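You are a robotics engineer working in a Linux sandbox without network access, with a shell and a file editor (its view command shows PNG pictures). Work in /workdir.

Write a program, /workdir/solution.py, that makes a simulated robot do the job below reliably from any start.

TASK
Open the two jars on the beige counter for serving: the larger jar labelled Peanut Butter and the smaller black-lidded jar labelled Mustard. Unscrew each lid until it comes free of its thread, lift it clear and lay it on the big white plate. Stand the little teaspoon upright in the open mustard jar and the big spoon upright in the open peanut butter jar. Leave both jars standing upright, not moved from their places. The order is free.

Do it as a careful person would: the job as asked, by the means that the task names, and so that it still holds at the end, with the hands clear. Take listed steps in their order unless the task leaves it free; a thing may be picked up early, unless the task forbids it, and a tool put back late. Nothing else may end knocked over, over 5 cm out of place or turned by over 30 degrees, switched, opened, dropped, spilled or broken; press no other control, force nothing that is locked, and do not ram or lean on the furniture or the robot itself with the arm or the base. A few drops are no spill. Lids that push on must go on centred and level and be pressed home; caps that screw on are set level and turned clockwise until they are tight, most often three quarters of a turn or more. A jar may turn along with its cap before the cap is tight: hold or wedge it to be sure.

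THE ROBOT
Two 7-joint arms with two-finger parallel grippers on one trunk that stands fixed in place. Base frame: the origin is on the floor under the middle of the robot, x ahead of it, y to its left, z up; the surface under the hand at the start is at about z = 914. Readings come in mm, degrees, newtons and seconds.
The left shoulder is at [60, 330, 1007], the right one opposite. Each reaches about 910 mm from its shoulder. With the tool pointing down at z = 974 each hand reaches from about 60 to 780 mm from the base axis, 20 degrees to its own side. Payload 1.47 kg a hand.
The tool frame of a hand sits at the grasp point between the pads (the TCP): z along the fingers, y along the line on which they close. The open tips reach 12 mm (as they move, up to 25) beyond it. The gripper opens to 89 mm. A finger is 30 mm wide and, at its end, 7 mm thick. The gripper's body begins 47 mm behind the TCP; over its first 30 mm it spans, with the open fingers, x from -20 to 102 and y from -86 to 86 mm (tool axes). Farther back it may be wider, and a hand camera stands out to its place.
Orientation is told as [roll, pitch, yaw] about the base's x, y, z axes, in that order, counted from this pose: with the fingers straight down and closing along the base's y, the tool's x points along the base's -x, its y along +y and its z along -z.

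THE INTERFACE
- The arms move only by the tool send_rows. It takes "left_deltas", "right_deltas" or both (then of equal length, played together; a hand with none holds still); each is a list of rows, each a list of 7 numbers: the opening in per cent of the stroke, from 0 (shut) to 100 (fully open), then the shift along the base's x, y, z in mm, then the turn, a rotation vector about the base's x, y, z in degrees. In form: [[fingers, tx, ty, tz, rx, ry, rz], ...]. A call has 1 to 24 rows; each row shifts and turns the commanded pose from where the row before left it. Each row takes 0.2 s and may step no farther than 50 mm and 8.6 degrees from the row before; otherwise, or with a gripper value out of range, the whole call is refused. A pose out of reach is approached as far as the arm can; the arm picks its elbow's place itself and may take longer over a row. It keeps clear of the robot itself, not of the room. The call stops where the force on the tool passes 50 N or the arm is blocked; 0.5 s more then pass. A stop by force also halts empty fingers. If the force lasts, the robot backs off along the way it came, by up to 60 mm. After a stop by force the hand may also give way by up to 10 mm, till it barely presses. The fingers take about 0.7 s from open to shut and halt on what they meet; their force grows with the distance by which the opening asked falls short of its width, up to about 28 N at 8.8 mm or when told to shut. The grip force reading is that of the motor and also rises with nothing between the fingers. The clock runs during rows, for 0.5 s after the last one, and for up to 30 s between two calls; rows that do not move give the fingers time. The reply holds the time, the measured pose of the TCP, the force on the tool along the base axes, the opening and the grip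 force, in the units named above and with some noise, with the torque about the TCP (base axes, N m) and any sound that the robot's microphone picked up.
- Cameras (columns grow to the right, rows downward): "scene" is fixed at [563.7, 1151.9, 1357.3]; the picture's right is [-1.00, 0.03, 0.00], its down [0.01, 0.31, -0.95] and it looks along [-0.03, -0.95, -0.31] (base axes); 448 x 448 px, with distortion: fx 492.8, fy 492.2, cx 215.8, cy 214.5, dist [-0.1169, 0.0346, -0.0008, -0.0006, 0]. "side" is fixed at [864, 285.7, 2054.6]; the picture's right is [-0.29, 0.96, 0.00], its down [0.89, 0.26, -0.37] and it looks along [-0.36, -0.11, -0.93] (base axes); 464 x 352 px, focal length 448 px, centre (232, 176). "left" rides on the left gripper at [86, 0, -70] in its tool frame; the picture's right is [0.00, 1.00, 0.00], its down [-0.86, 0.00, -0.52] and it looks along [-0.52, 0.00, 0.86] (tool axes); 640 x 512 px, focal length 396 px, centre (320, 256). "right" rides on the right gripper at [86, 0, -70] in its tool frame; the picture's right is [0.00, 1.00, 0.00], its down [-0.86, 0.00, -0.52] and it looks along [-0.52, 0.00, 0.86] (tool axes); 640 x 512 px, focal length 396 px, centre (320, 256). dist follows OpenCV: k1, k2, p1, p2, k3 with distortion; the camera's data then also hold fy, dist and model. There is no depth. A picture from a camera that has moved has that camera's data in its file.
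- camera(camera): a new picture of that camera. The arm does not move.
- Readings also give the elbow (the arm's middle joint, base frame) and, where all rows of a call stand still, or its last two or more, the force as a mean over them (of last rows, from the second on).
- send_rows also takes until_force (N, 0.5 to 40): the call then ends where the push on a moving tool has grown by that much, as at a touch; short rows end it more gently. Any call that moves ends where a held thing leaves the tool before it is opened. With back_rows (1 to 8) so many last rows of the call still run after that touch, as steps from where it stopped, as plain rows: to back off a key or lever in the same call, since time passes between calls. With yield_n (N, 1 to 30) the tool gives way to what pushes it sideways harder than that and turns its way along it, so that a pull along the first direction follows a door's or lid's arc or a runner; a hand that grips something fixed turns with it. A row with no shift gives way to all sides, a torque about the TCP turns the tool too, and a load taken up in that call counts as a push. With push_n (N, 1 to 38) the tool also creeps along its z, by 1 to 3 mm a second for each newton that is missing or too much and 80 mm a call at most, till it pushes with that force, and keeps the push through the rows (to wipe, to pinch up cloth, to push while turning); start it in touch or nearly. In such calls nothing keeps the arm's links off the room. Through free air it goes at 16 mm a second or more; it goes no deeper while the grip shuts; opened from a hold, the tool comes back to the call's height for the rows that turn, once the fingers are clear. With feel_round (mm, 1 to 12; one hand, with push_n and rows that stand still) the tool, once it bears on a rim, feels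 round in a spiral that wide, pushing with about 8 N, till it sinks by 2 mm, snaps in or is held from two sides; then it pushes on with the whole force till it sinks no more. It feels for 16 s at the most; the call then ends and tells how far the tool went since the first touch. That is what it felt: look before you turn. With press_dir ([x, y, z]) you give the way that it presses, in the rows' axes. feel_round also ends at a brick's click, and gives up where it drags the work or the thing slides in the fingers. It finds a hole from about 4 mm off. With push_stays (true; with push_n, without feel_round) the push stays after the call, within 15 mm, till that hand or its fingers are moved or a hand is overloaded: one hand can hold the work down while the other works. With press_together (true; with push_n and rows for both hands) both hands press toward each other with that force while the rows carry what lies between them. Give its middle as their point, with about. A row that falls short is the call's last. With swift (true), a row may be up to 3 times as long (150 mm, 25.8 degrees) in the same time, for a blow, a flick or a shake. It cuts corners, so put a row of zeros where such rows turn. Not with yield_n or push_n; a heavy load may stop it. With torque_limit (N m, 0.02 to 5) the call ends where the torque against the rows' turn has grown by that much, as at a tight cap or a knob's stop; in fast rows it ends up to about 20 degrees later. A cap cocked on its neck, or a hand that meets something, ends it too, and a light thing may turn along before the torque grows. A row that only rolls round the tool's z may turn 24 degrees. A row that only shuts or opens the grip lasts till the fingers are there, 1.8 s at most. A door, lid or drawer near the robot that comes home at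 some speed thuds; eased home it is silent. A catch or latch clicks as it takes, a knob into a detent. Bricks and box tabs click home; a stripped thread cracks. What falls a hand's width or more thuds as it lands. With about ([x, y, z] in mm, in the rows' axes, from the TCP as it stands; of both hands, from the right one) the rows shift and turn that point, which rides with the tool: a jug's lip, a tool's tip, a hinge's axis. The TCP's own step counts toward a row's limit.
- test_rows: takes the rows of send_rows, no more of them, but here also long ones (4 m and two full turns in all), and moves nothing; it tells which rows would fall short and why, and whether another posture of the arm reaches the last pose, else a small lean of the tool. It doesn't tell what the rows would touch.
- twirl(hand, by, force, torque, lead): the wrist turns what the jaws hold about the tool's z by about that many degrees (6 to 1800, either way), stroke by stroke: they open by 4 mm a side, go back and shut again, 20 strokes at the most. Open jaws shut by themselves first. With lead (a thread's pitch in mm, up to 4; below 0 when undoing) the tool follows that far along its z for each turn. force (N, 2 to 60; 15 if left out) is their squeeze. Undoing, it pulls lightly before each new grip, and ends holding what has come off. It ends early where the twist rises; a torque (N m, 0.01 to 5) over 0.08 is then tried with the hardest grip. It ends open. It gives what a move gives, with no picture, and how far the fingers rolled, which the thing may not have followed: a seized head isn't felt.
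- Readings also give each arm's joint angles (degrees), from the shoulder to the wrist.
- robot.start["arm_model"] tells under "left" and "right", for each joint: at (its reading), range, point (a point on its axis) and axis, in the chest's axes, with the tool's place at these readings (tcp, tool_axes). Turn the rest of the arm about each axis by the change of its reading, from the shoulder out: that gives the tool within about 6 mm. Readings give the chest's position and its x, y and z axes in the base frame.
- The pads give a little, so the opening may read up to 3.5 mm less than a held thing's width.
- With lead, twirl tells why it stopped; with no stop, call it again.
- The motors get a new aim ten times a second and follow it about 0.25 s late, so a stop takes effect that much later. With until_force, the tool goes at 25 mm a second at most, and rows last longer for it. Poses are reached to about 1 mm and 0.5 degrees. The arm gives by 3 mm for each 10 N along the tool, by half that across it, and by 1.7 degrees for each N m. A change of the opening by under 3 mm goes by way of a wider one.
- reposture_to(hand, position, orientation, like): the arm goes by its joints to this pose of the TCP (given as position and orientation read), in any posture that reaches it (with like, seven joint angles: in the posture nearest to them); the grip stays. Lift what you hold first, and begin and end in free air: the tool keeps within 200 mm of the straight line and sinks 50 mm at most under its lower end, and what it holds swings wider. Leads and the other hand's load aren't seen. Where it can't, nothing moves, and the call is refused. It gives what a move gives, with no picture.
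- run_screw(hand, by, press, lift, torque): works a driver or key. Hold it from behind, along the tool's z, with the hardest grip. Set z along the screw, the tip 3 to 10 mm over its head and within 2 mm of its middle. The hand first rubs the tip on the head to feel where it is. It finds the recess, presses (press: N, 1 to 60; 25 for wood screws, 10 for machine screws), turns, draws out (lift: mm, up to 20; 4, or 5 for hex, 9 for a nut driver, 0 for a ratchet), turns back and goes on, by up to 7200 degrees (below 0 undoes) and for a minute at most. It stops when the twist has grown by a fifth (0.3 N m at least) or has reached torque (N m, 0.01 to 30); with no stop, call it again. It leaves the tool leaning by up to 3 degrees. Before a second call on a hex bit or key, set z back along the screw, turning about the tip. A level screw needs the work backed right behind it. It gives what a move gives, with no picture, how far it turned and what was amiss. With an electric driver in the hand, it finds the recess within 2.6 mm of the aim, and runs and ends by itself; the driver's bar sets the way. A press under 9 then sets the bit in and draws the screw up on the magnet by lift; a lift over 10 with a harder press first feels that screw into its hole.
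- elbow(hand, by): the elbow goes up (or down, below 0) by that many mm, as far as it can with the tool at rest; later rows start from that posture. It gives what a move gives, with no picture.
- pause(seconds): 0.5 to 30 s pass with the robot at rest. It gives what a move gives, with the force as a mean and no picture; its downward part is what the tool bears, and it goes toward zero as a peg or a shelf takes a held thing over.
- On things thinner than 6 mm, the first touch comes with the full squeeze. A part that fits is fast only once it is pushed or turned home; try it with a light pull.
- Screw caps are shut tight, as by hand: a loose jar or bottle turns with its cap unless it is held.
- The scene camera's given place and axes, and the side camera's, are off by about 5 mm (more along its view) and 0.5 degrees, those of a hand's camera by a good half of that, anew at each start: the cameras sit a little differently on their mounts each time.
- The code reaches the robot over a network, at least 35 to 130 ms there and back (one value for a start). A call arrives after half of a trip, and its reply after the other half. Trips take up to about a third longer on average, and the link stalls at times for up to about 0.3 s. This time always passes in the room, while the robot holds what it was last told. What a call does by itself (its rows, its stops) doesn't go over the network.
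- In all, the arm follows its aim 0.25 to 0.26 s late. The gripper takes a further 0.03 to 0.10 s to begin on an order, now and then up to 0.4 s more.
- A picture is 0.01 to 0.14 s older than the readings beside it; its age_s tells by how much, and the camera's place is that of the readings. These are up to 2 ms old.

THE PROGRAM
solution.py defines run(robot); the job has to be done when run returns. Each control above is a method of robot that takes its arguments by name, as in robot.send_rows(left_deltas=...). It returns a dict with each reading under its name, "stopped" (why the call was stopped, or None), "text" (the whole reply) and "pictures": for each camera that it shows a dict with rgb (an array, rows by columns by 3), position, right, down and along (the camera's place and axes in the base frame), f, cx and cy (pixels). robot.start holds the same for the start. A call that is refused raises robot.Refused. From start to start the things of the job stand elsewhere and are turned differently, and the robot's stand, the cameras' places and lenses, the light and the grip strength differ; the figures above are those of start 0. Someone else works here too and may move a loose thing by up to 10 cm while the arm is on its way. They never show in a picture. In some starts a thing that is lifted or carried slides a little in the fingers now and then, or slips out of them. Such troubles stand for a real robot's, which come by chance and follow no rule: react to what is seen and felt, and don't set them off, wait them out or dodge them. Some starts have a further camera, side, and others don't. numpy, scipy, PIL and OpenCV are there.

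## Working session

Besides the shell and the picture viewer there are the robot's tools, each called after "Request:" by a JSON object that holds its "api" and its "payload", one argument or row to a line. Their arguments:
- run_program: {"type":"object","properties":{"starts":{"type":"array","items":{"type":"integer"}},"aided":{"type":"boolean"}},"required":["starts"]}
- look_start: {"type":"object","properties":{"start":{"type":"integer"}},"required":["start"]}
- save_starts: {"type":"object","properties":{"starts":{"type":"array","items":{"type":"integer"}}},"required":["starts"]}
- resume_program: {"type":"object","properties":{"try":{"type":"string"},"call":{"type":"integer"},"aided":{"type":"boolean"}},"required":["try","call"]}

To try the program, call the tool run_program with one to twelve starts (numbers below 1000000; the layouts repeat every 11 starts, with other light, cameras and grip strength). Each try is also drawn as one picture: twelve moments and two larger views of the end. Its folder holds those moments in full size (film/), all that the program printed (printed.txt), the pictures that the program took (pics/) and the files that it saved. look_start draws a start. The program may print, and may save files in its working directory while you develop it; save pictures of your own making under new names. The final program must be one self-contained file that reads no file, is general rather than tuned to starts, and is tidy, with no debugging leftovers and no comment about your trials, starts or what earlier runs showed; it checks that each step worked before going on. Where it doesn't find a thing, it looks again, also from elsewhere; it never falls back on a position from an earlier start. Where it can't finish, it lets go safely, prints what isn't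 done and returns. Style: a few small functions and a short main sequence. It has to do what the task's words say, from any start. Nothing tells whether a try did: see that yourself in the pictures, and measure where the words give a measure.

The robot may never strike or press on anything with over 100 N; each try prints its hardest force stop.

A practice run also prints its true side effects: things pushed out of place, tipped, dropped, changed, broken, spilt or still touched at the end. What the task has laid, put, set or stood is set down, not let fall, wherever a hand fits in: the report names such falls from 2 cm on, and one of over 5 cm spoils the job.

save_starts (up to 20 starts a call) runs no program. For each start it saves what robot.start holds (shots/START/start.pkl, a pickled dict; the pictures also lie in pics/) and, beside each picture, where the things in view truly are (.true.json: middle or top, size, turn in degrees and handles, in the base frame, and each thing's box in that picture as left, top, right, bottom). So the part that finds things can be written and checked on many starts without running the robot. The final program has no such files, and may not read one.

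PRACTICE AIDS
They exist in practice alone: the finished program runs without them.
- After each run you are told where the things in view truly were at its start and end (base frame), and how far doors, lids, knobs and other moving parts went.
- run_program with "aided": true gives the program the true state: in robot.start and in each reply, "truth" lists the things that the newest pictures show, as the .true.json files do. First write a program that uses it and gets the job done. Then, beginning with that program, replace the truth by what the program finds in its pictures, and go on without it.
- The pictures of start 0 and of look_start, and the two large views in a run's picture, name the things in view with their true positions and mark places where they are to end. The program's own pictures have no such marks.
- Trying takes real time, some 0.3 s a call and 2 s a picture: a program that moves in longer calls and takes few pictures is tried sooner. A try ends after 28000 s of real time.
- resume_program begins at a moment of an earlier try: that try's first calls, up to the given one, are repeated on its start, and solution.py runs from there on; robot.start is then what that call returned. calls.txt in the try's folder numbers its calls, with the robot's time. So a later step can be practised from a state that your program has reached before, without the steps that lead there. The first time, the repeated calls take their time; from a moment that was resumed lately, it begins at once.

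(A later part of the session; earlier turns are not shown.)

Request:
{"api": "run_program", "payload": {
  "starts": [300,301,302,303,304,305,306,307,308,309,310]
}}

```text
start 300: the program ran to its end; ended at 462 s after 284 calls; force stops 0; side effects: none; picture: runs/052_start300/film.png
truly, at the start (base frame, mm): peanut butter jar middle [547.0, 302.0, 969.0], turned -29.0 degrees; dinner plate middle [797.0, 179.0, 926.0], turned 81.0 degrees; mustard jar middle [642.0, -176.0, 957.0], turned -12.0 degrees; teaspoon middle [419.0, -318.0, 921.0], turned 35.0 degrees; spoon middle [517.0, 549.0, 923.0], turned 10.0 degrees; lid middle [547.0, 302.0, 1017.0], turned -29.0 degrees; lid middle [642.0, -176.0, 997.0], turned -12.0 degrees
truly, at the end (base frame, mm): peanut butter jar middle [546.0, 303.0, 969.0], turned -29.0 degrees; dinner plate middle [797.0, 179.0, 926.0], turned 81.0 degrees; mustard jar middle [640.0, -174.0, 957.0], turned -11.0 degrees; teaspoon middle [651.0, -183.0, 988.0], turned 134.0 degrees; spoon middle [559.0, 328.0, 1011.0], turned -129.0 degrees
Trouble: the right arm was stopped: stopped (right hand): the held thing left the tool; the commanded pose is now the measured one
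The job is done.

start 301: the program ran to its end; ended at 689 s after 415 calls; force stops 0; side effects: none; picture: runs/052_start301/film.png
truly, at the start (base frame, mm): peanut butter jar middle [564.0, 266.0, 969.0], turned -27.0 degrees; dinner plate middle [879.0, 240.0, 926.0], turned 161.0 degrees; mustard jar middle [533.0, 101.0, 957.0], turned -16.0 degrees; teaspoon middle [573.0, -97.0, 921.0], turned 12.0 degrees; spoon middle [521.0, 456.0, 923.0], turned -90.0 degrees; lid middle [564.0, 266.0, 1017.0], turned -27.0 degrees; lid middle [533.0, 101.0, 997.0], turned -16.0 degrees
truly, at the end (base frame, mm): peanut butter jar middle [566.0, 265.0, 969.0], turned -26.0 degrees; dinner plate middle [883.0, 241.0, 926.0], turned 161.0 degrees; mustard jar middle [533.0, 101.0, 957.0], turned -16.0 degrees; teaspoon middle [545.0, 112.0, 987.0], turned -164.0 degrees; spoon middle [581.0, 240.0, 1012.0], turned 122.0 degrees
truly, parts that move: utensil drawer slides from 0 (shut) to 380 (open) mm: 0 at the start, 0 to 0 on the way, 0 at the end
Trouble: the left arm was stopped: stopped (left hand): the held thing left the tool; the commanded pose is now the measured one
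Trouble: the left hand did not get through: stopped in row 5 (left hand): the held thing left the tool; the commanded pose is now the measured one
Trouble: the left hand has no proper hold of the teaspoon
Trouble: the left hand did not get through: stopped in row 4 (left hand): the held thing left the tool; the commanded pose is now the measured one
The job is done.

start 302: the program ran to its end; ended at 414 s after 249 calls; force stops 0; side effects: none; picture: runs/052_start302/film.png
truly, at the start (base frame, mm): peanut butter jar middle [531.0, 279.0, 969.0], turned 26.0 degrees; dinner plate middle [629.0, 58.0, 926.0], turned 178.0 degrees; mustard jar middle [455.0, -295.0, 957.0], turned -136.0 degrees; teaspoon middle [618.0, -211.0, 921.0], turned 37.0 degrees; spoon middle [772.0, 266.0, 923.0], turned -168.0 degrees; lid middle [531.0, 279.0, 1017.0], turned 26.0 degrees; lid middle [455.0, -295.0, 997.0], turned -136.0 degrees
truly, at the end (base frame, mm): peanut butter jar middle [532.0, 278.0, 969.0], turned 26.0 degrees; dinner plate middle [629.0, 58.0, 926.0], turned 178.0 degrees; mustard jar middle [457.0, -293.0, 957.0], turned -137.0 degrees; teaspoon middle [461.0, -309.0, 987.0], turned 103.0 degrees; spoon middle [534.0, 293.0, 1000.0], turned -103.0 degrees
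The job is done.

start 303: the program ran to its end; ended at 388 s after 228 calls; force stops 0; side effects: none; picture: runs/052_start303/film.png
truly, at the start (base frame, mm): peanut butter jar middle [511.0, 193.0, 969.0], turned -5.0 degrees; dinner plate middle [728.0, 90.0, 926.0], turned 173.0 degrees; mustard jar middle [452.0, -124.0, 957.0], turned -133.0 degrees; teaspoon middle [708.0, -306.0, 921.0], turned 76.0 degrees; spoon middle [555.0, 311.0, 923.0], turned -18.0 degrees; lid middle [452.0, -124.0, 997.0], turned -133.0 degrees; lid middle [511.0, 193.0, 1017.0], turned -5.0 degrees
truly, at the end (base frame, mm): peanut butter jar middle [511.0, 191.0, 969.0], turned -5.0 degrees; dinner plate middle [728.0, 90.0, 926.0], turned 173.0 degrees; mustard jar middle [453.0, -122.0, 957.0], turned -133.0 degrees; teaspoon middle [457.0, -138.0, 987.0], turned 100.0 degrees; spoon middle [525.0, 216.0, 1011.0], turned -120.0 degrees
The job is done.

start 304: the program ran to its end; ended at 433 s after 253 calls; force stops 0; side effects: none; picture: runs/052_start304/film.png
truly, at the start (base frame, mm): peanut butter jar middle [399.0, 120.0, 969.0], turned 19.0 degrees; dinner plate middle [759.0, 125.0, 926.0], turned 85.0 degrees; mustard jar middle [385.0, -58.0, 957.0], turned 2.0 degrees; teaspoon middle [572.0, -247.0, 921.0], turned -25.0 degrees; spoon middle [788.0, 434.0, 923.0], turned 14.0 degrees; lid middle [399.0, 120.0, 1017.0], turned 19.0 degrees; lid middle [385.0, -58.0, 997.0], turned 2.0 degrees
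truly, at the end (base frame, mm): peanut butter jar middle [399.0, 120.0, 969.0], turned 19.0 degrees; dinner plate middle [759.0, 125.0, 926.0], turned 85.0 degrees; mustard jar middle [385.0, -55.0, 957.0], turned 2.0 degrees; teaspoon middle [390.0, -61.0, 981.0], turned 159.0 degrees; spoon middle [423.0, 134.0, 1011.0], turned -144.0 degrees
The job is done.

start 305: the program ran to its end; ended at 411 s after 249 calls; force stops 0; side effects: none; picture: runs/052_start305/film.png
truly, at the start (base frame, mm): peanut butter jar middle [601.0, -205.0, 969.0], turned -135.0 degrees; dinner plate middle [681.0, 91.0, 926.0], turned 8.0 degrees; mustard jar middle [473.0, -172.0, 957.0], turned -168.0 degrees; teaspoon middle [446.0, -499.0, 921.0], turned 150.0 degrees; spoon middle [611.0, 340.0, 923.0], turned -25.0 degrees; lid middle [473.0, -172.0, 997.0], turned -168.0 degrees; lid middle [601.0, -205.0, 1017.0], turned -135.0 degrees
truly, at the end (base frame, mm): peanut butter jar middle [601.0, -204.0, 969.0], turned -135.0 degrees; dinner plate middle [682.0, 90.0, 926.0], turned 8.0 degrees; mustard jar middle [471.0, -172.0, 957.0], turned -167.0 degrees; teaspoon middle [480.0, -186.0, 987.0], turned 117.0 degrees; spoon middle [602.0, -176.0, 1012.0], turned -90.0 degrees
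The job is done.

start 306: the program ran to its end; ended at 384 s after 230 calls; force stops 0; side effects: none; picture: runs/052_start306/film.png
truly, at the start (base frame, mm): peanut butter jar middle [377.0, 4.0, 969.0], turned 139.0 degrees; dinner plate middle [822.0, 30.0, 926.0], turned -90.0 degrees; mustard jar middle [585.0, -318.0, 957.0], turned 150.0 degrees; teaspoon middle [685.0, -426.0, 921.0], turned 16.0 degrees; spoon middle [522.0, 292.0, 923.0], turned -129.0 degrees; lid middle [377.0, 4.0, 1017.0], turned 139.0 degrees; lid middle [585.0, -318.0, 997.0], turned 150.0 degrees
truly, at the end (base frame, mm): peanut butter jar middle [378.0, 5.0, 969.0], turned 141.0 degrees; dinner plate middle [823.0, 29.0, 926.0], turned -90.0 degrees; mustard jar middle [586.0, -319.0, 957.0], turned 150.0 degrees; teaspoon middle [586.0, -335.0, 987.0], turned 81.0 degrees; spoon middle [406.0, 12.0, 1011.0], turned -164.0 degrees
The job is done.

start 307: the program ran to its end; ended at 714 s after 411 calls; force stops 0; side effects: none; picture: runs/052_start307/film.png
truly, at the start (base frame, mm): peanut butter jar middle [486.0, 204.0, 969.0], turned -17.0 degrees; dinner plate middle [807.0, -20.0, 926.0], turned -90.0 degrees; mustard jar middle [367.0, -151.0, 957.0], turned -129.0 degrees; teaspoon middle [732.0, -381.0, 921.0], turned 168.0 degrees; spoon middle [640.0, 327.0, 923.0], turned 54.0 degrees; lid middle [367.0, -151.0, 997.0], turned -129.0 degrees; lid middle [486.0, 204.0, 1017.0], turned -17.0 degrees
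truly, at the end (base frame, mm): peanut butter jar middle [485.0, 205.0, 969.0], turned -17.0 degrees; dinner plate middle [807.0, -20.0, 926.0], turned -90.0 degrees; mustard jar middle [370.0, -145.0, 957.0], turned -137.0 degrees; teaspoon middle [374.0, -158.0, 986.0], turned 70.0 degrees; spoon middle [470.0, 182.0, 1011.0], turned 77.0 degrees
Trouble: the left arm took another posture than was planned
Trouble: the left arm took another posture than was planned
Trouble: the right arm was stopped: stopped (right hand): the held thing left the tool; the commanded pose is now the measured one
Trouble: the right arm was stopped: stopped (right hand): the held thing left the tool; the commanded pose is now the measured one
Trouble: the left hand did not get through: stopped in row 7 (left hand): the held thing left the tool; the commanded pose is now the measured one
The job is done.

start 308: the program ran to its end; ended at 393 s after 224 calls; force stops 0; side effects: none; picture: runs/052_start308/film.png
truly, at the start (base frame, mm): peanut butter jar middle [521.0, 149.0, 969.0], turned -130.0 degrees; dinner plate middle [736.0, 91.0, 926.0], turned 0.0 degrees; mustard jar middle [407.0, -148.0, 957.0], turned 129.0 degrees; teaspoon middle [487.0, -46.0, 921.0], turned 21.0 degrees; spoon middle [629.0, 481.0, 923.0], turned 67.0 degrees; lid middle [521.0, 149.0, 1017.0], turned -130.0 degrees; lid middle [407.0, -148.0, 997.0], turned 129.0 degrees
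truly, at the end (base frame, mm): peanut butter jar middle [520.0, 147.0, 969.0], turned -131.0 degrees; dinner plate middle [736.0, 91.0, 926.0], turned 0.0 degrees; mustard jar middle [407.0, -145.0, 957.0], turned 129.0 degrees; teaspoon middle [421.0, -150.0, 986.0], turned 165.0 degrees; spoon middle [519.0, 119.0, 1011.0], turned 89.0 degrees
truly, parts that move: towel drawer slides from 0 (shut) to 380 (open) mm: 0 at the start, 0 to 0 on the way, 0 at the end; utensil drawer slides from 0 (shut) to 380 (open) mm: 0 at the start, 0 to 0 on the way, 0 at the end; cutlery drawer slides from 0 (shut) to 380 (open) mm: 0 at the start, 0 to 0 on the way, 0 at the end
The job is done.

start 309: the program ran to its end; ended at 595 s after 351 calls; force stops 0; side effects: none; picture: runs/052_start309/film.png
truly, at the start (base frame, mm): peanut butter jar middle [651.0, 298.0, 969.0], turned 156.0 degrees; dinner plate middle [689.0, 30.0, 926.0], turned -110.0 degrees; mustard jar middle [423.0, -221.0, 957.0], turned 6.0 degrees; teaspoon middle [565.0, -275.0, 921.0], turned 46.0 degrees; spoon middle [801.0, 497.0, 923.0], turned -90.0 degrees; lid middle [423.0, -221.0, 997.0], turned 6.0 degrees; lid middle [651.0, 298.0, 1017.0], turned 156.0 degrees
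truly, at the end (base frame, mm): peanut butter jar middle [650.0, 298.0, 969.0], turned 157.0 degrees; dinner plate middle [689.0, 30.0, 926.0], turned -110.0 degrees; mustard jar middle [424.0, -219.0, 957.0], turned 6.0 degrees; teaspoon middle [427.0, -235.0, 987.0], turned 104.0 degrees; spoon middle [657.0, 325.0, 1011.0], turned -118.0 degrees
Trouble: the left arm was stopped: stopped (left hand): the held thing left the tool; the commanded pose is now the measured one
Trouble: the left hand has no proper hold of the big spoon
Trouble: the left hand did not get through: stopped in row 7 (left hand): the held thing left the tool; the commanded pose is now the measured one
The job is done.

start 310: the program ran to its end; ended at 830 s after 485 calls; force stops 0; side effects: none; picture: runs/052_start310/film.png
truly, at the start (base frame, mm): peanut butter jar middle [351.0, -162.0, 969.0], turned 34.0 degrees; dinner plate middle [751.0, 63.0, 926.0], turned 77.0 degrees; mustard jar middle [392.0, -295.0, 957.0], turned 21.0 degrees; teaspoon middle [630.0, -485.0, 921.0], turned 171.0 degrees; spoon middle [536.0, 195.0, 923.0], turned 104.0 degrees; lid middle [351.0, -162.0, 1017.0], turned 34.0 degrees; lid middle [392.0, -295.0, 997.0], turned 21.0 degrees
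truly, at the end (base frame, mm): peanut butter jar middle [351.0, -162.0, 969.0], turned 34.0 degrees; dinner plate middle [751.0, 63.0, 926.0], turned 77.0 degrees; mustard jar middle [393.0, -294.0, 957.0], turned 21.0 degrees; teaspoon middle [392.0, -306.0, 986.0], turned 57.0 degrees; spoon middle [343.0, -175.0, 1000.0], turned 56.0 degrees
truly, parts that move: towel drawer slides from 0 (shut) to 380 (open) mm: 0 at the start, 0 to 0 on the way, 0 at the end; utensil drawer slides from 0 (shut) to 380 (open) mm: 0 at the start, 0 to 0 on the way, 0 at the end
Trouble: the right arm was stopped: stopped (right hand): the held thing left the tool; the commanded pose is now the measured one
Trouble: the right arm took another posture than was planned
Trouble: the right arm took another posture than was planned
Trouble: the right arm was stopped: stopped (right hand): the held thing left the tool; the commanded pose is now the measured one
Trouble: the right arm was stopped: stopped (right hand): the held thing left the tool; the commanded pose is now the measured one
Trouble: the right hand did not get through: stopped in row 7 (right hand): the held thing left the tool; the commanded pose is now the measured one
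Trouble: the right hand did not get through: stopped in row 3 (right hand): the held thing left the tool; the commanded pose is now the measured one
The job is done.
```

```bash
cd /workdir; ls runs/052_start300 runs/052_start300/film; ls runs/052_start300/pics | tail -20; python -c "
from PIL import Image
print(Image.open('runs/052_start300/film.png').size)"
```

```text
runs/052_start300:
calls.txt
film
film.png
pics
printed.txt
solution.py

runs/052_start300/film:
00_0s.png
01_23s.png
02_57s.png
03_82s.png
04_105s.png
05_132s.png
06_157s.png
07_200s.png
08_251s.png
09_322s.png
10_379s.png
11_462s.png
267_left.json
267_left.png
277_left.json
277_left.png
284_left.json
284_left.png
299_left.json
299_left.png
305_left.json
305_left.png
308_right.json
308_right.png
311_left.json
311_left.png
314_right.json
314_right.png
318_right.json
318_right.png
321_right.json
321_right.png
(1280, 1000)
```

View /workdir/runs/052_start300/film.png

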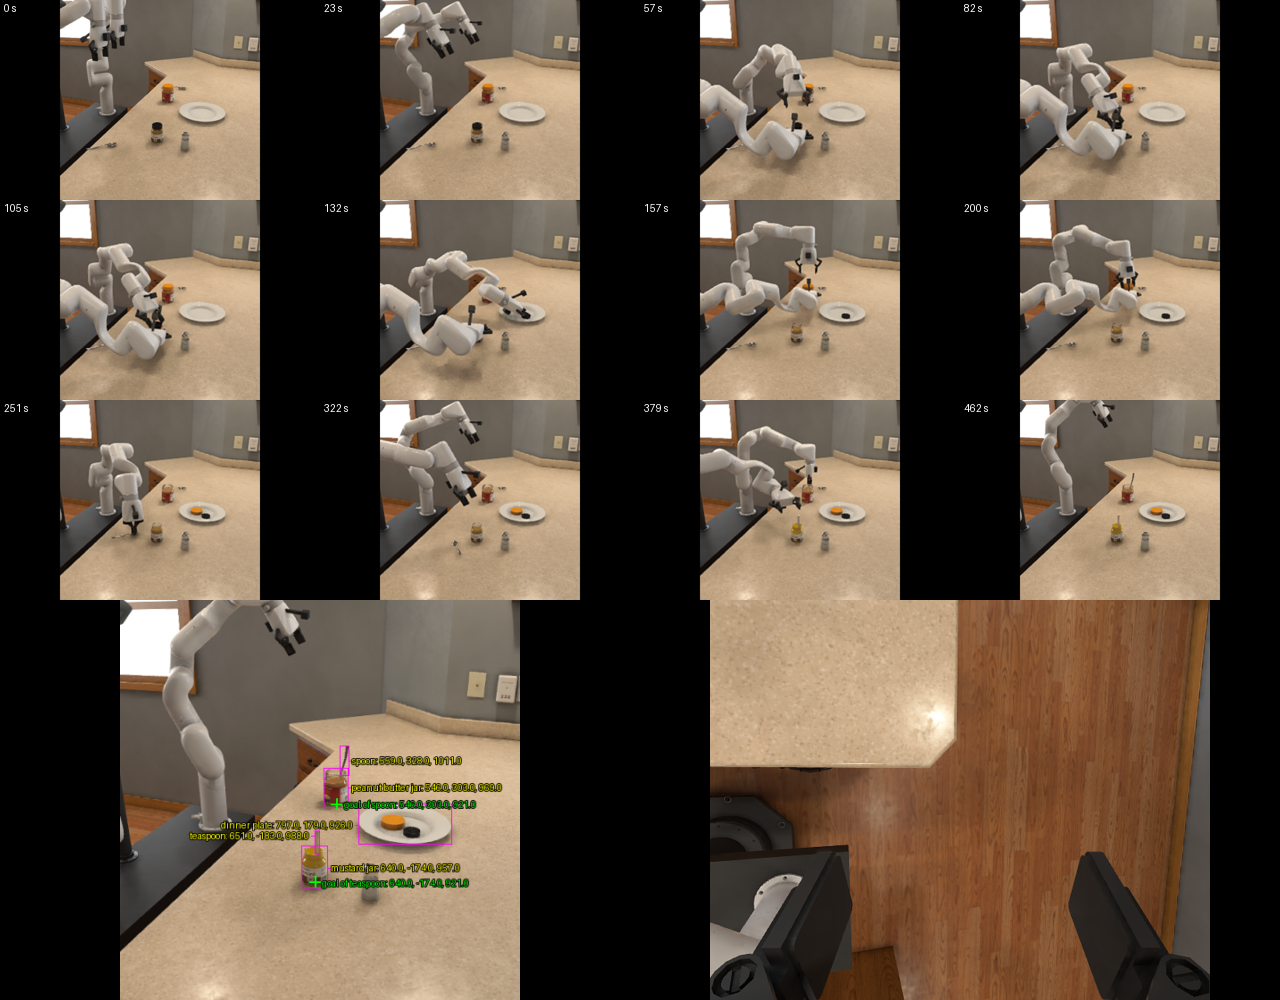

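```bash
cd /workdir; python - <<'E'
from PIL import Image, ImageDraw
import glob
for name,ss in (("a",range(300,306)),("b",range(306,311))):
    W=Image.new("RGB",(1800,1200))
    for k,s in enumerate(ss):
        f=sorted(glob.glob(f"runs/052_start{s}/film/*.png"))[-1]
        im=Image.open(f).convert("RGB"); print(im.size)
        im=im.resize((600,600),Image.LANCZOS); ImageDraw.Draw(im).text((5,5),str(s),fill=(255,0,0))
        W.paste(im,(k%3*600,k//3*600))
    W.save(f"dev/end052{name}.png")
E
```

```text
(640, 400)
(640, 400)
(640, 400)
(640, 400)
(640, 400)
(640, 400)
(640, 400)
(640, 400)
(640, 400)
(640, 400)
(640, 400)
```

View /workdir/dev/end052a.png

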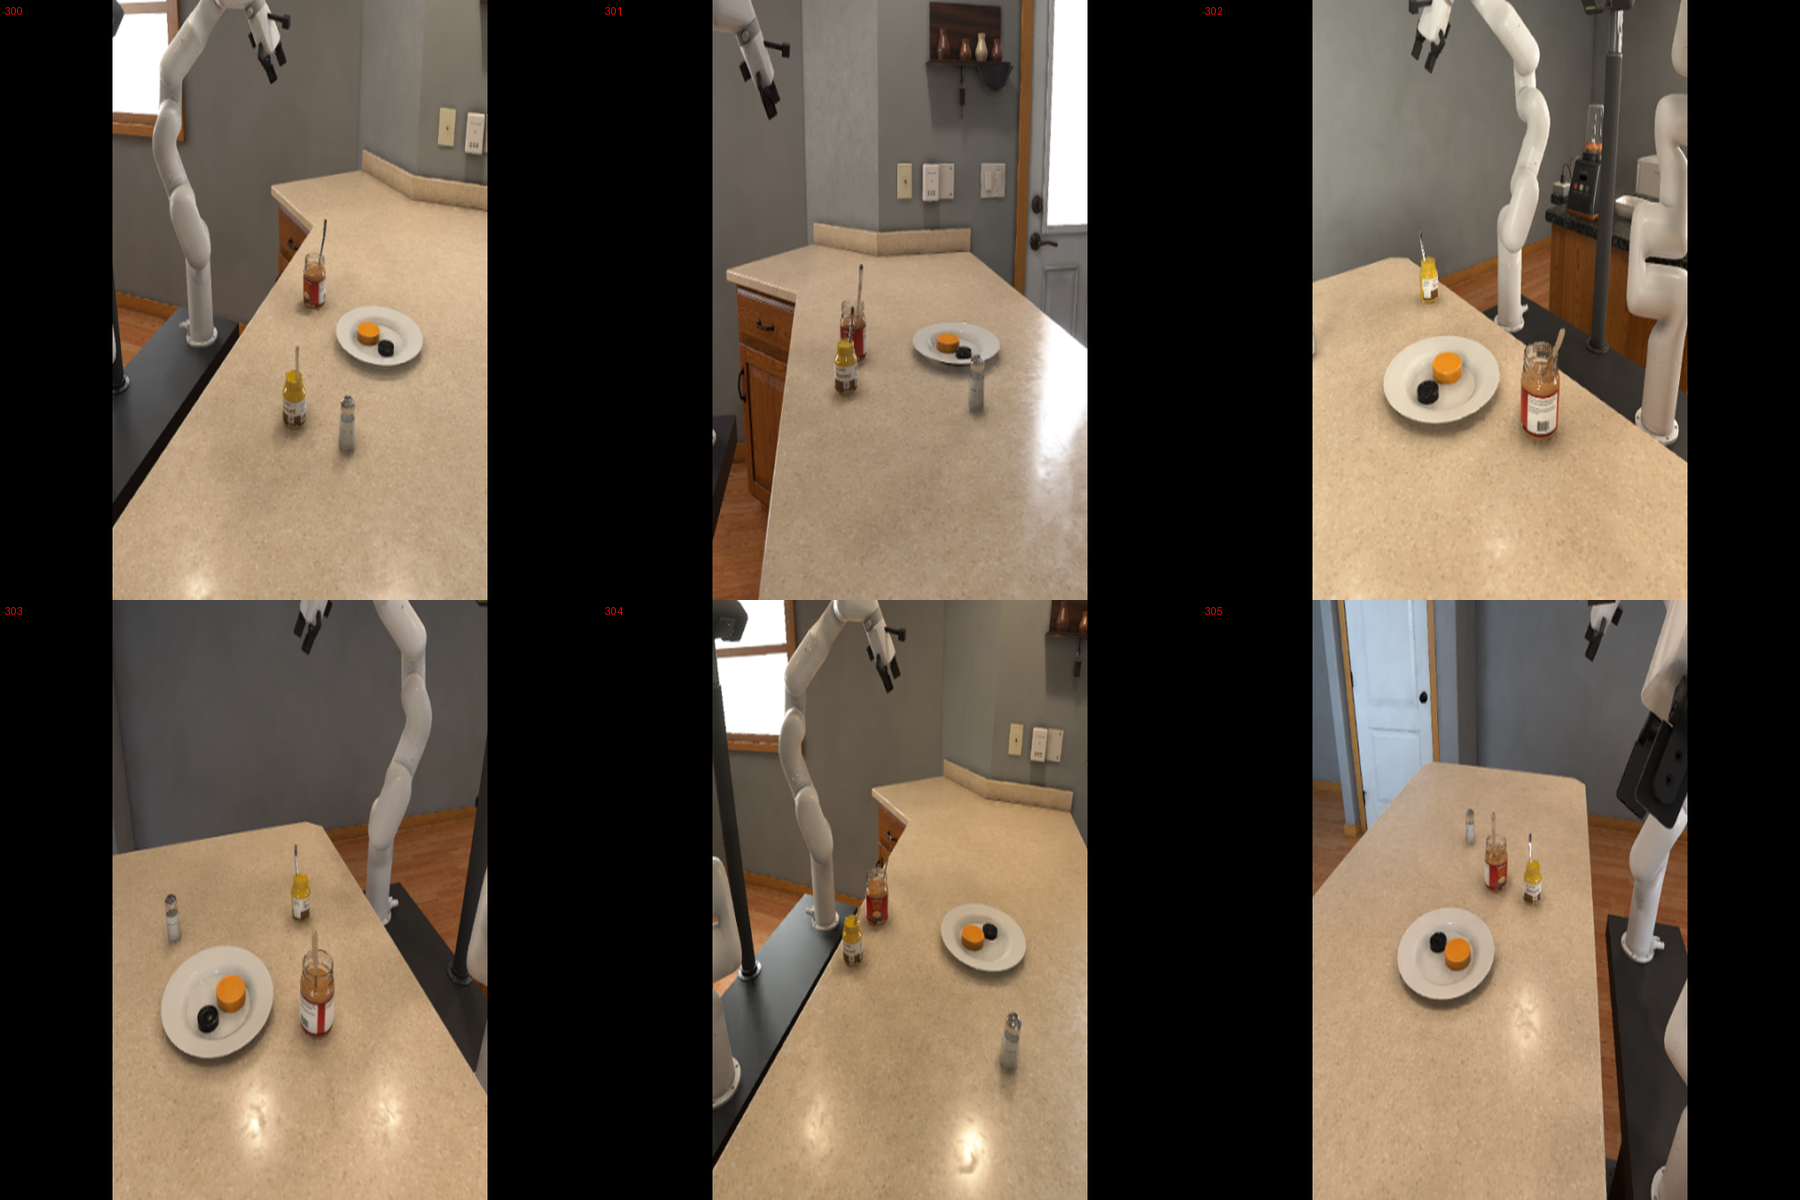

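View /workdir/dev/end052b.png

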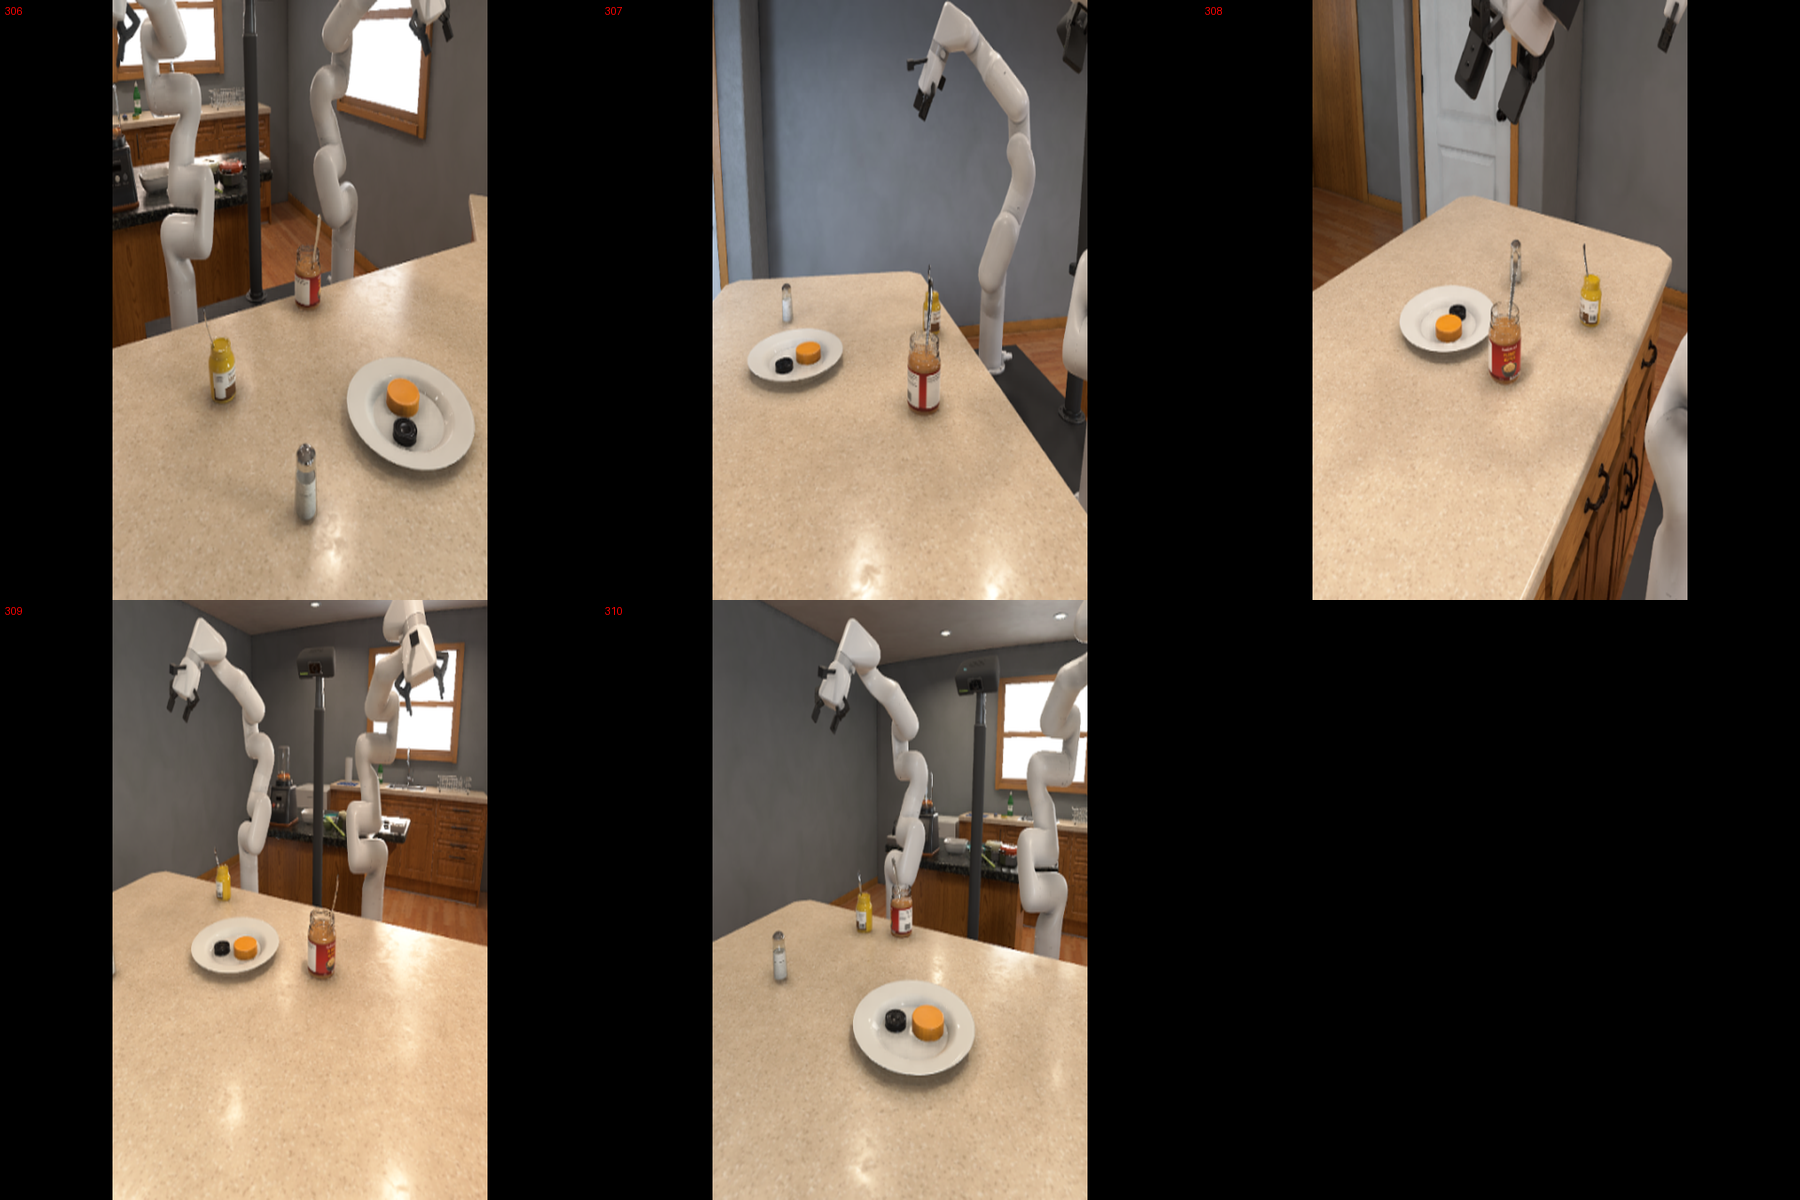

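```bash
cd /workdir; tail -75 runs/052_start302/calls.txt | cut -c1-260 | head -50; ls runs/052_start302/pics | grep png | tail -12
```

```text
175 299.6 s reposture_to
176 300.7 s pause
177 300.8 s camera
178 302.3 s send_rows
179 303.8 s send_rows
180 304.9 s pause
181 305.7 s send_rows
182 308.3 s send_rows
183 309.4 s send_rows
184 311.4 s send_rows
185 313.2 s reposture_to
186 315.1 s send_rows
187 317.7 s send_rows
188 319.4 s send_rows
189 321.3 s send_rows
190 322.6 s send_rows
191 323.7 s pause
192 323.8 s camera
193 325.8 s reposture_to
194 326.9 s pause
195 326.9 s camera
196 330.7 s reposture_to
197 331.7 s pause
198 331.8 s camera
199 333.1 s send_rows
200 334.7 s send_rows
201 335.7 s pause
202 336.5 s send_rows
203 339.1 s send_rows
204 340.2 s send_rows
205 342.2 s send_rows
206 343.3 s pause
207 343.3 s camera
208 345.3 s reposture_to
209 349.4 s reposture_to
210 350.8 s reposture_to
211 351.8 s pause
212 351.9 s camera
213 354.4 s send_rows
214 355.4 s pause
215 356.2 s send_rows
216 361.6 s send_rows
217 366.9 s send_rows
218 368.1 s send_rows
219 372.4 s send_rows
220 373.4 s send_rows
221 374.4 s send_rows
222 376.1 s send_rows
223 377.5 s send_rows
224 378.6 s pause
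226_left.png
229_left.png
232_left.png
242_left.png
247_left.png
262_left.png
268_left.png
271_right.png
274_left.png
278_right.png
281_right.png
284_right.png
```

```bash
cd /workdir; cat runs/052_start307/printed.txt | head -20; grep -n "reposture\|camera\|stopped" runs/052_start307/calls.txt | cut -c1-220 | sed -n 1,140p
```

```text
Trouble: the left arm took another posture than was planned
Trouble: the left arm took another posture than was planned
Trouble: the right arm was stopped: stopped (right hand): the held thing left the tool; the commanded pose is now the measured one
Trouble: the right arm was stopped: stopped (right hand): the held thing left the tool; the commanded pose is now the measured one
Trouble: the left hand did not get through: stopped in row 7 (left hand): the held thing left the tool; the commanded pose is now the measured one
The job is done.
3:3 4.4 s reposture_to
4:4 6.5 s reposture_to
7:7 8.4 s camera
8:8 12.1 s reposture_to
11:11 14.1 s camera
12:12 16.3 s reposture_to
14:14 17.5 s camera
15:15 19.8 s reposture_to
17:17 21.0 s camera
18:18 23.8 s reposture_to
20:20 24.9 s camera
21:21 27.1 s reposture_to
23:23 28.2 s camera
24:24 46.8 s reposture_to
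25:25 48.4 s reposture_to
26:26 52.4 s reposture_to
29:29 56.8 s reposture_to
30:30 58.2 s reposture_to
31:31 59.7 s reposture_to
33:33 60.9 s camera
34:34 62.9 s reposture_to
36:36 64.0 s camera
37:37 66.3 s reposture_to
39:39 67.5 s camera
40:40 70.4 s reposture_to
42:42 71.6 s camera
43:43 74.8 s reposture_to
45:45 76.0 s camera
46:46 77.5 s reposture_to
48:48 78.7 s camera
49:49 95.8 s reposture_to
50:50 98.2 s reposture_to
51:51 102.5 s reposture_to
54:54 106.4 s reposture_to
55:55 108.0 s reposture_to
56:56 110.4 s reposture_to
58:58 111.6 s camera
59:59 113.5 s reposture_to
61:61 114.7 s camera
62:62 116.9 s reposture_to
64:64 118.0 s camera
65:65 120.2 s reposture_to
67:67 121.4 s camera
68:68 124.4 s reposture_to
70:70 125.6 s camera
71:71 127.2 s reposture_to
73:73 128.4 s camera
74:74 141.2 s reposture_to
75:75 143.5 s reposture_to
76:76 144.9 s reposture_to
78:78 146.1 s camera
83:83 154.8 s camera
118:118 222.7 s reposture_to
119:119 224.9 s reposture_to
120:120 227.3 s reposture_to
122:122 228.5 s camera
129:129 238.6 s camera
130:130 242.8 s reposture_to
131:131 244.4 s reposture_to
132:132 245.9 s reposture_to
133:133 248.5 s reposture_to
134:134 250.2 s reposture_to
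136:136 251.4 s camera
141:141 259.8 s camera
176:176 322.5 s reposture_to
177:177 323.4 s reposture_to
179:179 324.6 s camera
186:186 333.6 s camera
187:187 336.9 s reposture_to
189:189 338.1 s camera
190:190 344.6 s reposture_to
192:192 345.8 s camera
200:200 358.4 s reposture_to
207:207 367.6 s camera
208:208 370.3 s reposture_to
210:210 371.5 s camera
211:211 375.8 s reposture_to
213:213 377.0 s camera
223:223 389.7 s camera
224:224 394.1 s reposture_to
228:228 400.9 s reposture_to
230:230 402.1 s camera
231:231 405.4 s reposture_to
234:234 408.0 s camera
235:235 410.1 s reposture_to
237:237 411.3 s camera
238:238 413.5 s reposture_to
240:240 414.7 s camera
241:241 417.5 s reposture_to
243:243 418.6 s camera
244:244 420.1 s reposture_to
246:246 421.3 s camera
247:247 435.9 s reposture_to
249:249 437.1 s camera
250:250 441.6 s reposture_to
251:251 443.6 s reposture_to
252:252 446.0 s reposture_to
254:254 447.2 s camera
264:264 459.8 s camera
265:265 462.2 s reposture_to
269:269 468.0 s reposture_to
271:271 469.2 s camera
272:272 471.7 s reposture_to
275:275 474.1 s camera
276:276 476.4 s reposture_to
278:278 477.6 s camera
279:279 479.7 s reposture_to
281:281 480.9 s camera
282:282 484.0 s reposture_to
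284:284 485.1 s camera
285:285 486.5 s reposture_to
287:287 487.7 s camera
288:288 501.6 s reposture_to
290:290 502.8 s camera
291:291 507.1 s reposture_to
292:292 509.1 s reposture_to
293:293 511.8 s reposture_to
295:295 513.0 s camera
304:304 524.8 s camera
305:305 527.8 s reposture_to
307:307 529.0 s camera
318:318 552.8 s camera
319:319 556.5 s reposture_to
321:321 557.6 s camera
322:322 563.2 s reposture_to
324:324 564.4 s camera
334:334 580.1 s reposture_to
337:337 582.9 s camera
338:338 585.0 s reposture_to
339:339 588.4 s reposture_to
341:341 589.5 s camera
342:342 591.6 s reposture_to
344:344 592.8 s camera
345:345 595.7 s reposture_to
347:347 596.9 s camera
348:348 599.8 s reposture_to
350:350 601.0 s camera
351:351 602.3 s reposture_to
353:353 603.5 s camera
354:354 616.2 s reposture_to
```

```bash
cd /workdir; for s in 302 303 304 310; do echo $s; ls runs/052_start$s/pics | grep png | tail -22 | tr '\n' ' '; echo; done; cat dev/trace.py dev/e11.py; cat dev/mont.py
```

```text
302
113_left.png 161_left.png 169_left.png 172_right.png 176_right.png 186_right.png 190_right.png 203_right.png 206_left.png 210_left.png 226_left.png 229_left.png 232_left.png 242_left.png 247_left.png 262_left.png 268_left.png 271_right.png 274_left.png 278_right.png 281_right.png 284_right.png 
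303
086_left.png 094_left.png 103_left.png 109_left.png 156_left.png 164_left.png 167_right.png 170_right.png 181_right.png 187_right.png 200_right.png 207_left.png 210_left.png 220_left.png 224_left.png 237_left.png 245_left.png 248_right.png 251_left.png 255_right.png 258_right.png 261_right.png 
304
112_left.png 160_left.png 167_left.png 171_right.png 174_right.png 185_right.png 192_right.png 205_right.png 210_right.png 213_left.png 230_left.png 233_right.png 236_left.png 246_left.png 252_left.png 266_left.png 274_left.png 277_right.png 280_left.png 283_right.png 286_left.png 290_left.png 
310
427_left.png 432_right.png 435_left.png 438_right.png 441_left.png 444_left.png 450_right.png 454_right.png 463_right.png 466_right.png 478_right.png 481_left.png 484_left.png 492_left.png 499_left.png 511_left.png 516_left.png 519_right.png 523_left.png 526_right.png 529_right.png 532_right.png 
# ---- practice only: tracing
import time, os
def _short(v):
    if isinstance(v,Plan): return f'<{v.arm.side} {[np.round(c).tolist() if not isinstance(c,tuple) or isinstance(c,Place) else c for c in v.choice]} merit {v.merit:.1f}>'+(_short(v.partner) if v.partner else '')
    if isinstance(v,(Round,Spoon)): return v.name
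    if isinstance(v,Hold): return 'hold '+v.thing.name
    if isinstance(v,Place): return str(np.round(v).tolist())
    if isinstance(v,Arm): return v.side
    if isinstance(v,str): return v
    if isinstance(v,(tuple,list)) and v and isinstance(v[0],Plan): return _short(max(v,key=lambda p:p.merit))
    return ''
_RD={}
def _wrap(name):
    f=globals()[name]
    def g(*a,**k):
        t=time.process_time()
        try: r=f(*a,**k)
        except Exception as e:
            print(f"[{_RD['r']['time']:.0f}] {name} {' '.join(map(_short,a))} !! {e!r}",flush=True); raise
        arm=[x for x in a if isinstance(x,Arm)]
        print(f"[{_RD['r']['time']:.0f}] {name} {' '.join(filter(None,map(_short,a)))} -> {_short(r)} cpu {time.process_time()-t:.1f}",(f"z {arm[0].pose[2,3]:.1f} gap {arm[0].gap}" if arm else ''),flush=True); return r
    globals()[name]=g
for _n in 'plan_unscrewing take_lid stand_spoon pick_up put_down shift_spoon set_aside slide_spoon look_into'.split(): _wrap(_n)
_send=Arm.send
def _send2(self,rows,**k):
    s=_send(self,rows,**k)
    if s and 'as much as was asked' not in s: print('   STOP',self.side,s,self.reading('position'))
    if 0 and abs(sum(r[6] for r in rows))>40 and self.opening==0 and np.abs(self.reading('moment')).max()>.25: print('   stroke M',self.reading('moment'),'F',self.reading('wrist_force'),'gap',self.gap,[(t['name'][:4],t['yaw'],t['centre']) for t in self.readings.get('truth',[]) if t['name'][:3] in('lid','mus','pea') and math.dist(t['centre'][:2],self.pose[:2,3])<40])
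    return s
Arm.send=_send2
_swing=Arm.swing
def _swing2(self,q):
    try: _swing(self,q)
    except self.robot.Refused as e: print('   REFUSED',self.side); raise
    if np.abs(self.joints-q).max()>16: print('   swing off',self.side,q.round(),(self.joints-q).round())
Arm.swing=_swing2
_init=Scene.__init__
def _init2(self,robot):
    if 'arm_model' not in robot.start: robot.start.update(ST0)
    _init(self,robot); _RD['r']=self.arms[0].readings
Scene.__init__=_init2
_st=swing_through
def swing_through(arm,a,b):
    _st(arm,a,b)
    if b[3]>=FOLDED and np.abs(arm.joints-b).max()>8: print('   folded',arm.side,a.round(),b.round(),'off',(arm.joints-b).round())
_ptj=plans_to_jar
def plans_to_jar(scene,jar,arm):
    r=_ptj(scene,jar,arm)
    if arm.hold and r and r[0].merit<-8: print('   to jar',_short(r[0]),r[0].joints[0].round(),r[0].joints[-1].round())
    return r


# ---- practice only: the seat check on straight, tilted and overturned spoons
def true_of(spoon):
    for p in LOG[::-1]:
        for t in p['truth']:
            if t['name'] == ('teaspoon' if spoon == MUSTARD.spoon else 'spoon'): return t
def seat(arm, tag):
    r = has_sagged(arm); LOG[-1]['tag'] = tag; t = true_of(arm.hold.thing)
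    print('   SEAT', len(LOG) - 1, tag, t['name'], r, apply(np.linalg.inv(arm.pose), np.array([t['centre']])).round(1), 'tilt', t['tilt'], 'gap', arm.gap, flush=True)
def trial(scene, jar, pitch, flip):
    base = handle_hold(jar); grip = aim(180, pitch) @ shift(z=-tip_reach(18))
    corners = np.array([(x, y, tip_reach(18)) for x in (-15, 15) for y in (-10, 10)])
    hold = base._replace(grip=shift(base.grip[0, 3], 0, -apply(grip, corners)[:, 2].min()) @ grip)
    here = scene.place(jar.spoon); tag = f"{pitch}/{true_of(jar.spoon)['tilt']}"
    plan = best([p for arm in scene.arms if plans_to_jar(scene, jar, arm) for p in plans_at(arm, hold, {here: 0}, scene.posts(jar.spoon))], 'take')
    pick_up(scene, plan, hold); arm = plan.arm; arm.hold = base
    seat(arm, 'above ' + tag)
    scene.go_to(best(plans_to_jar(scene, jar, arm), 'reach')); seat(arm, 'beside ' + tag)
    if not flip:
        set_aside(scene, arm); return
    L = jar.spoon.length; from_tip = aim(180, 90).T @ shift(-L / 2, 0, -0.045 * L) @ base.grip; scripts = []
    for place, cost in free_places(scene, jar.spoon, AZIMUTHS[::2]).items():
        P = shift(z=22 if jar == MUSTARD else 6) @ place.moved(L / 2, place.heading).frame @ aim(0, -12) @ from_tip
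        scripts.append((place, cost, [P, shift(*-60 * direction(place.heading)) @ shift(z=10) @ P, shift(*-130 * direction(place.heading)) @ shift(z=10) @ P]))
    plan = best(plans_for(arm, scripts, scene.posts(), 25), 'flip'); scene.go_to(plan); let_go(arm, *plan.poses[1:])
    raise Trouble('overturned')
_ptj2 = plans_to_jar
def plans_to_jar(scene, jar, arm):
    lid = scene.places.pop(jar.lid, None)
    return _ptj2(scene, jar, arm)
def run(robot):
    scene = Scene(robot); take_stock(scene)
    for pitch, flip in ((90, 1), (90, 0), (107, 0)):
        if any([attempt(scene, trial, jar, pitch, flip) for jar in JARS]) and pitch == 90: take_stock(scene)
import sys,cv2,numpy as np,os
out=sys.argv[1]; cols=int(sys.argv[2]); h=int(sys.argv[3]); fs=sys.argv[4:]
ims=[]
for f in fs:
    im=cv2.imread(f); im=cv2.resize(im,(int(im.shape[1]*h/im.shape[0]),h),interpolation=cv2.INTER_CUBIC if h>im.shape[0] else cv2.INTER_AREA)
    cv2.putText(im,os.path.basename(f)[:-4] if len(set(os.path.dirname(x) for x in fs))==1 else f.split('/')[1]+' '+os.path.basename(f)[:-4],(3,14),0,.5,(0,255,0),1); ims.append(im)
rows=[np.hstack(ims[i:i+cols]) for i in range(0,len(ims),cols)]
w=max(r.shape[1] for r in rows)
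cv2.imwrite(out,np.vstack([np.pad(r,((0,0),(0,w-r.shape[1]),(0,0))) for r in rows]))
```

```bash
cd /workdir; for s in 300 301 302 303 304 305 306 307 308 309 310; do python - $s <<'E'
import sys
L=[l.split() for l in open(f"runs/052_start{sys.argv[1]}/calls.txt")]
t=[float(l[1]) for l in L]; n=[l[3] for l in L]
# find sequences camera, send_rows, pause, ... , pause, camera with >=6 send_rows
cams=[i for i,x in enumerate(n) if x=="camera"]
for a,b in zip(cams,cams[1:]):
    seq=n[a+1:b]
    if "reposture_to" not in seq and seq[:2]==["send_rows","pause"] and len(seq)>8:
        print(sys.argv[1],a,[round(t[i]-t[i-1],1) for i in range(a+1,b)])
E
done
```

```text
300 211 [2.0, 1.0, 5.4, 4.9, 3.2, 0.9, 1.0, 1.7, 1.3, 1.1]
300 244 [2.4, 1.0, 0.8, 6.0, 5.4, 1.1, 4.3, 1.1, 0.9, 1.8, 1.3, 1.1]
301 346 [2.2, 1.1, 0.7, 6.2, 5.0, 4.0, 1.0, 1.0, 1.7, 1.4, 1.1]
301 378 [1.1, 1.1, 5.4, 5.4, 1.2, 4.1, 1.0, 1.0, 1.8, 1.2, 1.1]
302 158 [2.0, 1.1, 0.7, 5.6, 4.9, 4.1, 0.9, 1.0, 1.8, 1.2, 1.0]
302 211 [2.5, 1.0, 0.8, 5.4, 5.3, 1.2, 4.3, 1.0, 1.0, 1.7, 1.4, 1.1]
303 156 [2.8, 1.0, 0.8, 5.5, 4.9, 4.0, 0.9, 1.0, 1.7, 1.2, 1.0]
303 190 [2.4, 1.1, 5.5, 6.1, 1.1, 4.0, 1.0, 0.9, 1.8, 1.3, 1.1]
304 159 [2.1, 1.1, 5.3, 5.0, 4.8, 0.8, 1.0, 1.8, 1.3, 1.1]
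304 214 [2.5, 1.1, 0.7, 5.4, 5.4, 1.2, 4.1, 1.0, 0.9, 1.8, 1.2, 1.1]
305 157 [2.1, 1.1, 0.7, 5.4, 5.0, 3.9, 1.0, 1.0, 1.8, 1.3, 1.1]
305 210 [1.1, 1.0, 5.4, 5.4, 1.2, 5.0, 0.9, 1.0, 1.8, 1.4, 1.1]
306 161 [2.0, 1.0, 5.4, 4.9, 4.3, 0.9, 1.0, 1.7, 1.2, 1.0]
306 191 [2.5, 1.0, 0.7, 5.4, 5.3, 1.2, 4.2, 1.0, 0.9, 1.8, 1.3, 1.1]
307 306 [2.0, 1.1, 5.4, 5.0, 4.2, 0.8, 1.0, 1.9, 1.2, 1.1]
307 372 [2.5, 1.1, 0.8, 6.1, 5.4, 1.2, 4.2, 1.2, 1.0, 1.8, 1.4, 1.1]
308 158 [2.1, 1.1, 5.5, 5.0, 4.4, 1.0, 1.0, 1.8, 1.4, 1.1]
308 187 [2.5, 1.1, 0.8, 6.1, 5.4, 1.2, 4.4, 1.0, 1.0, 1.8, 1.4, 1.1]
309 157 [2.1, 1.1, 5.5, 5.0, 4.4, 1.1, 1.0, 1.9, 1.6, 1.2]
309 314 [2.5, 1.2, 5.4, 5.5, 1.2, 4.2, 1.0, 1.1, 1.8, 1.2, 1.2]
310 418 [2.1, 1.1, 5.4, 5.0, 4.0, 1.3, 1.0, 1.8, 1.4, 1.2]
310 449 [1.0, 1.1, 5.4, 5.4, 1.2, 4.8, 1.0, 1.0, 1.8, 1.4, 1.1]
```

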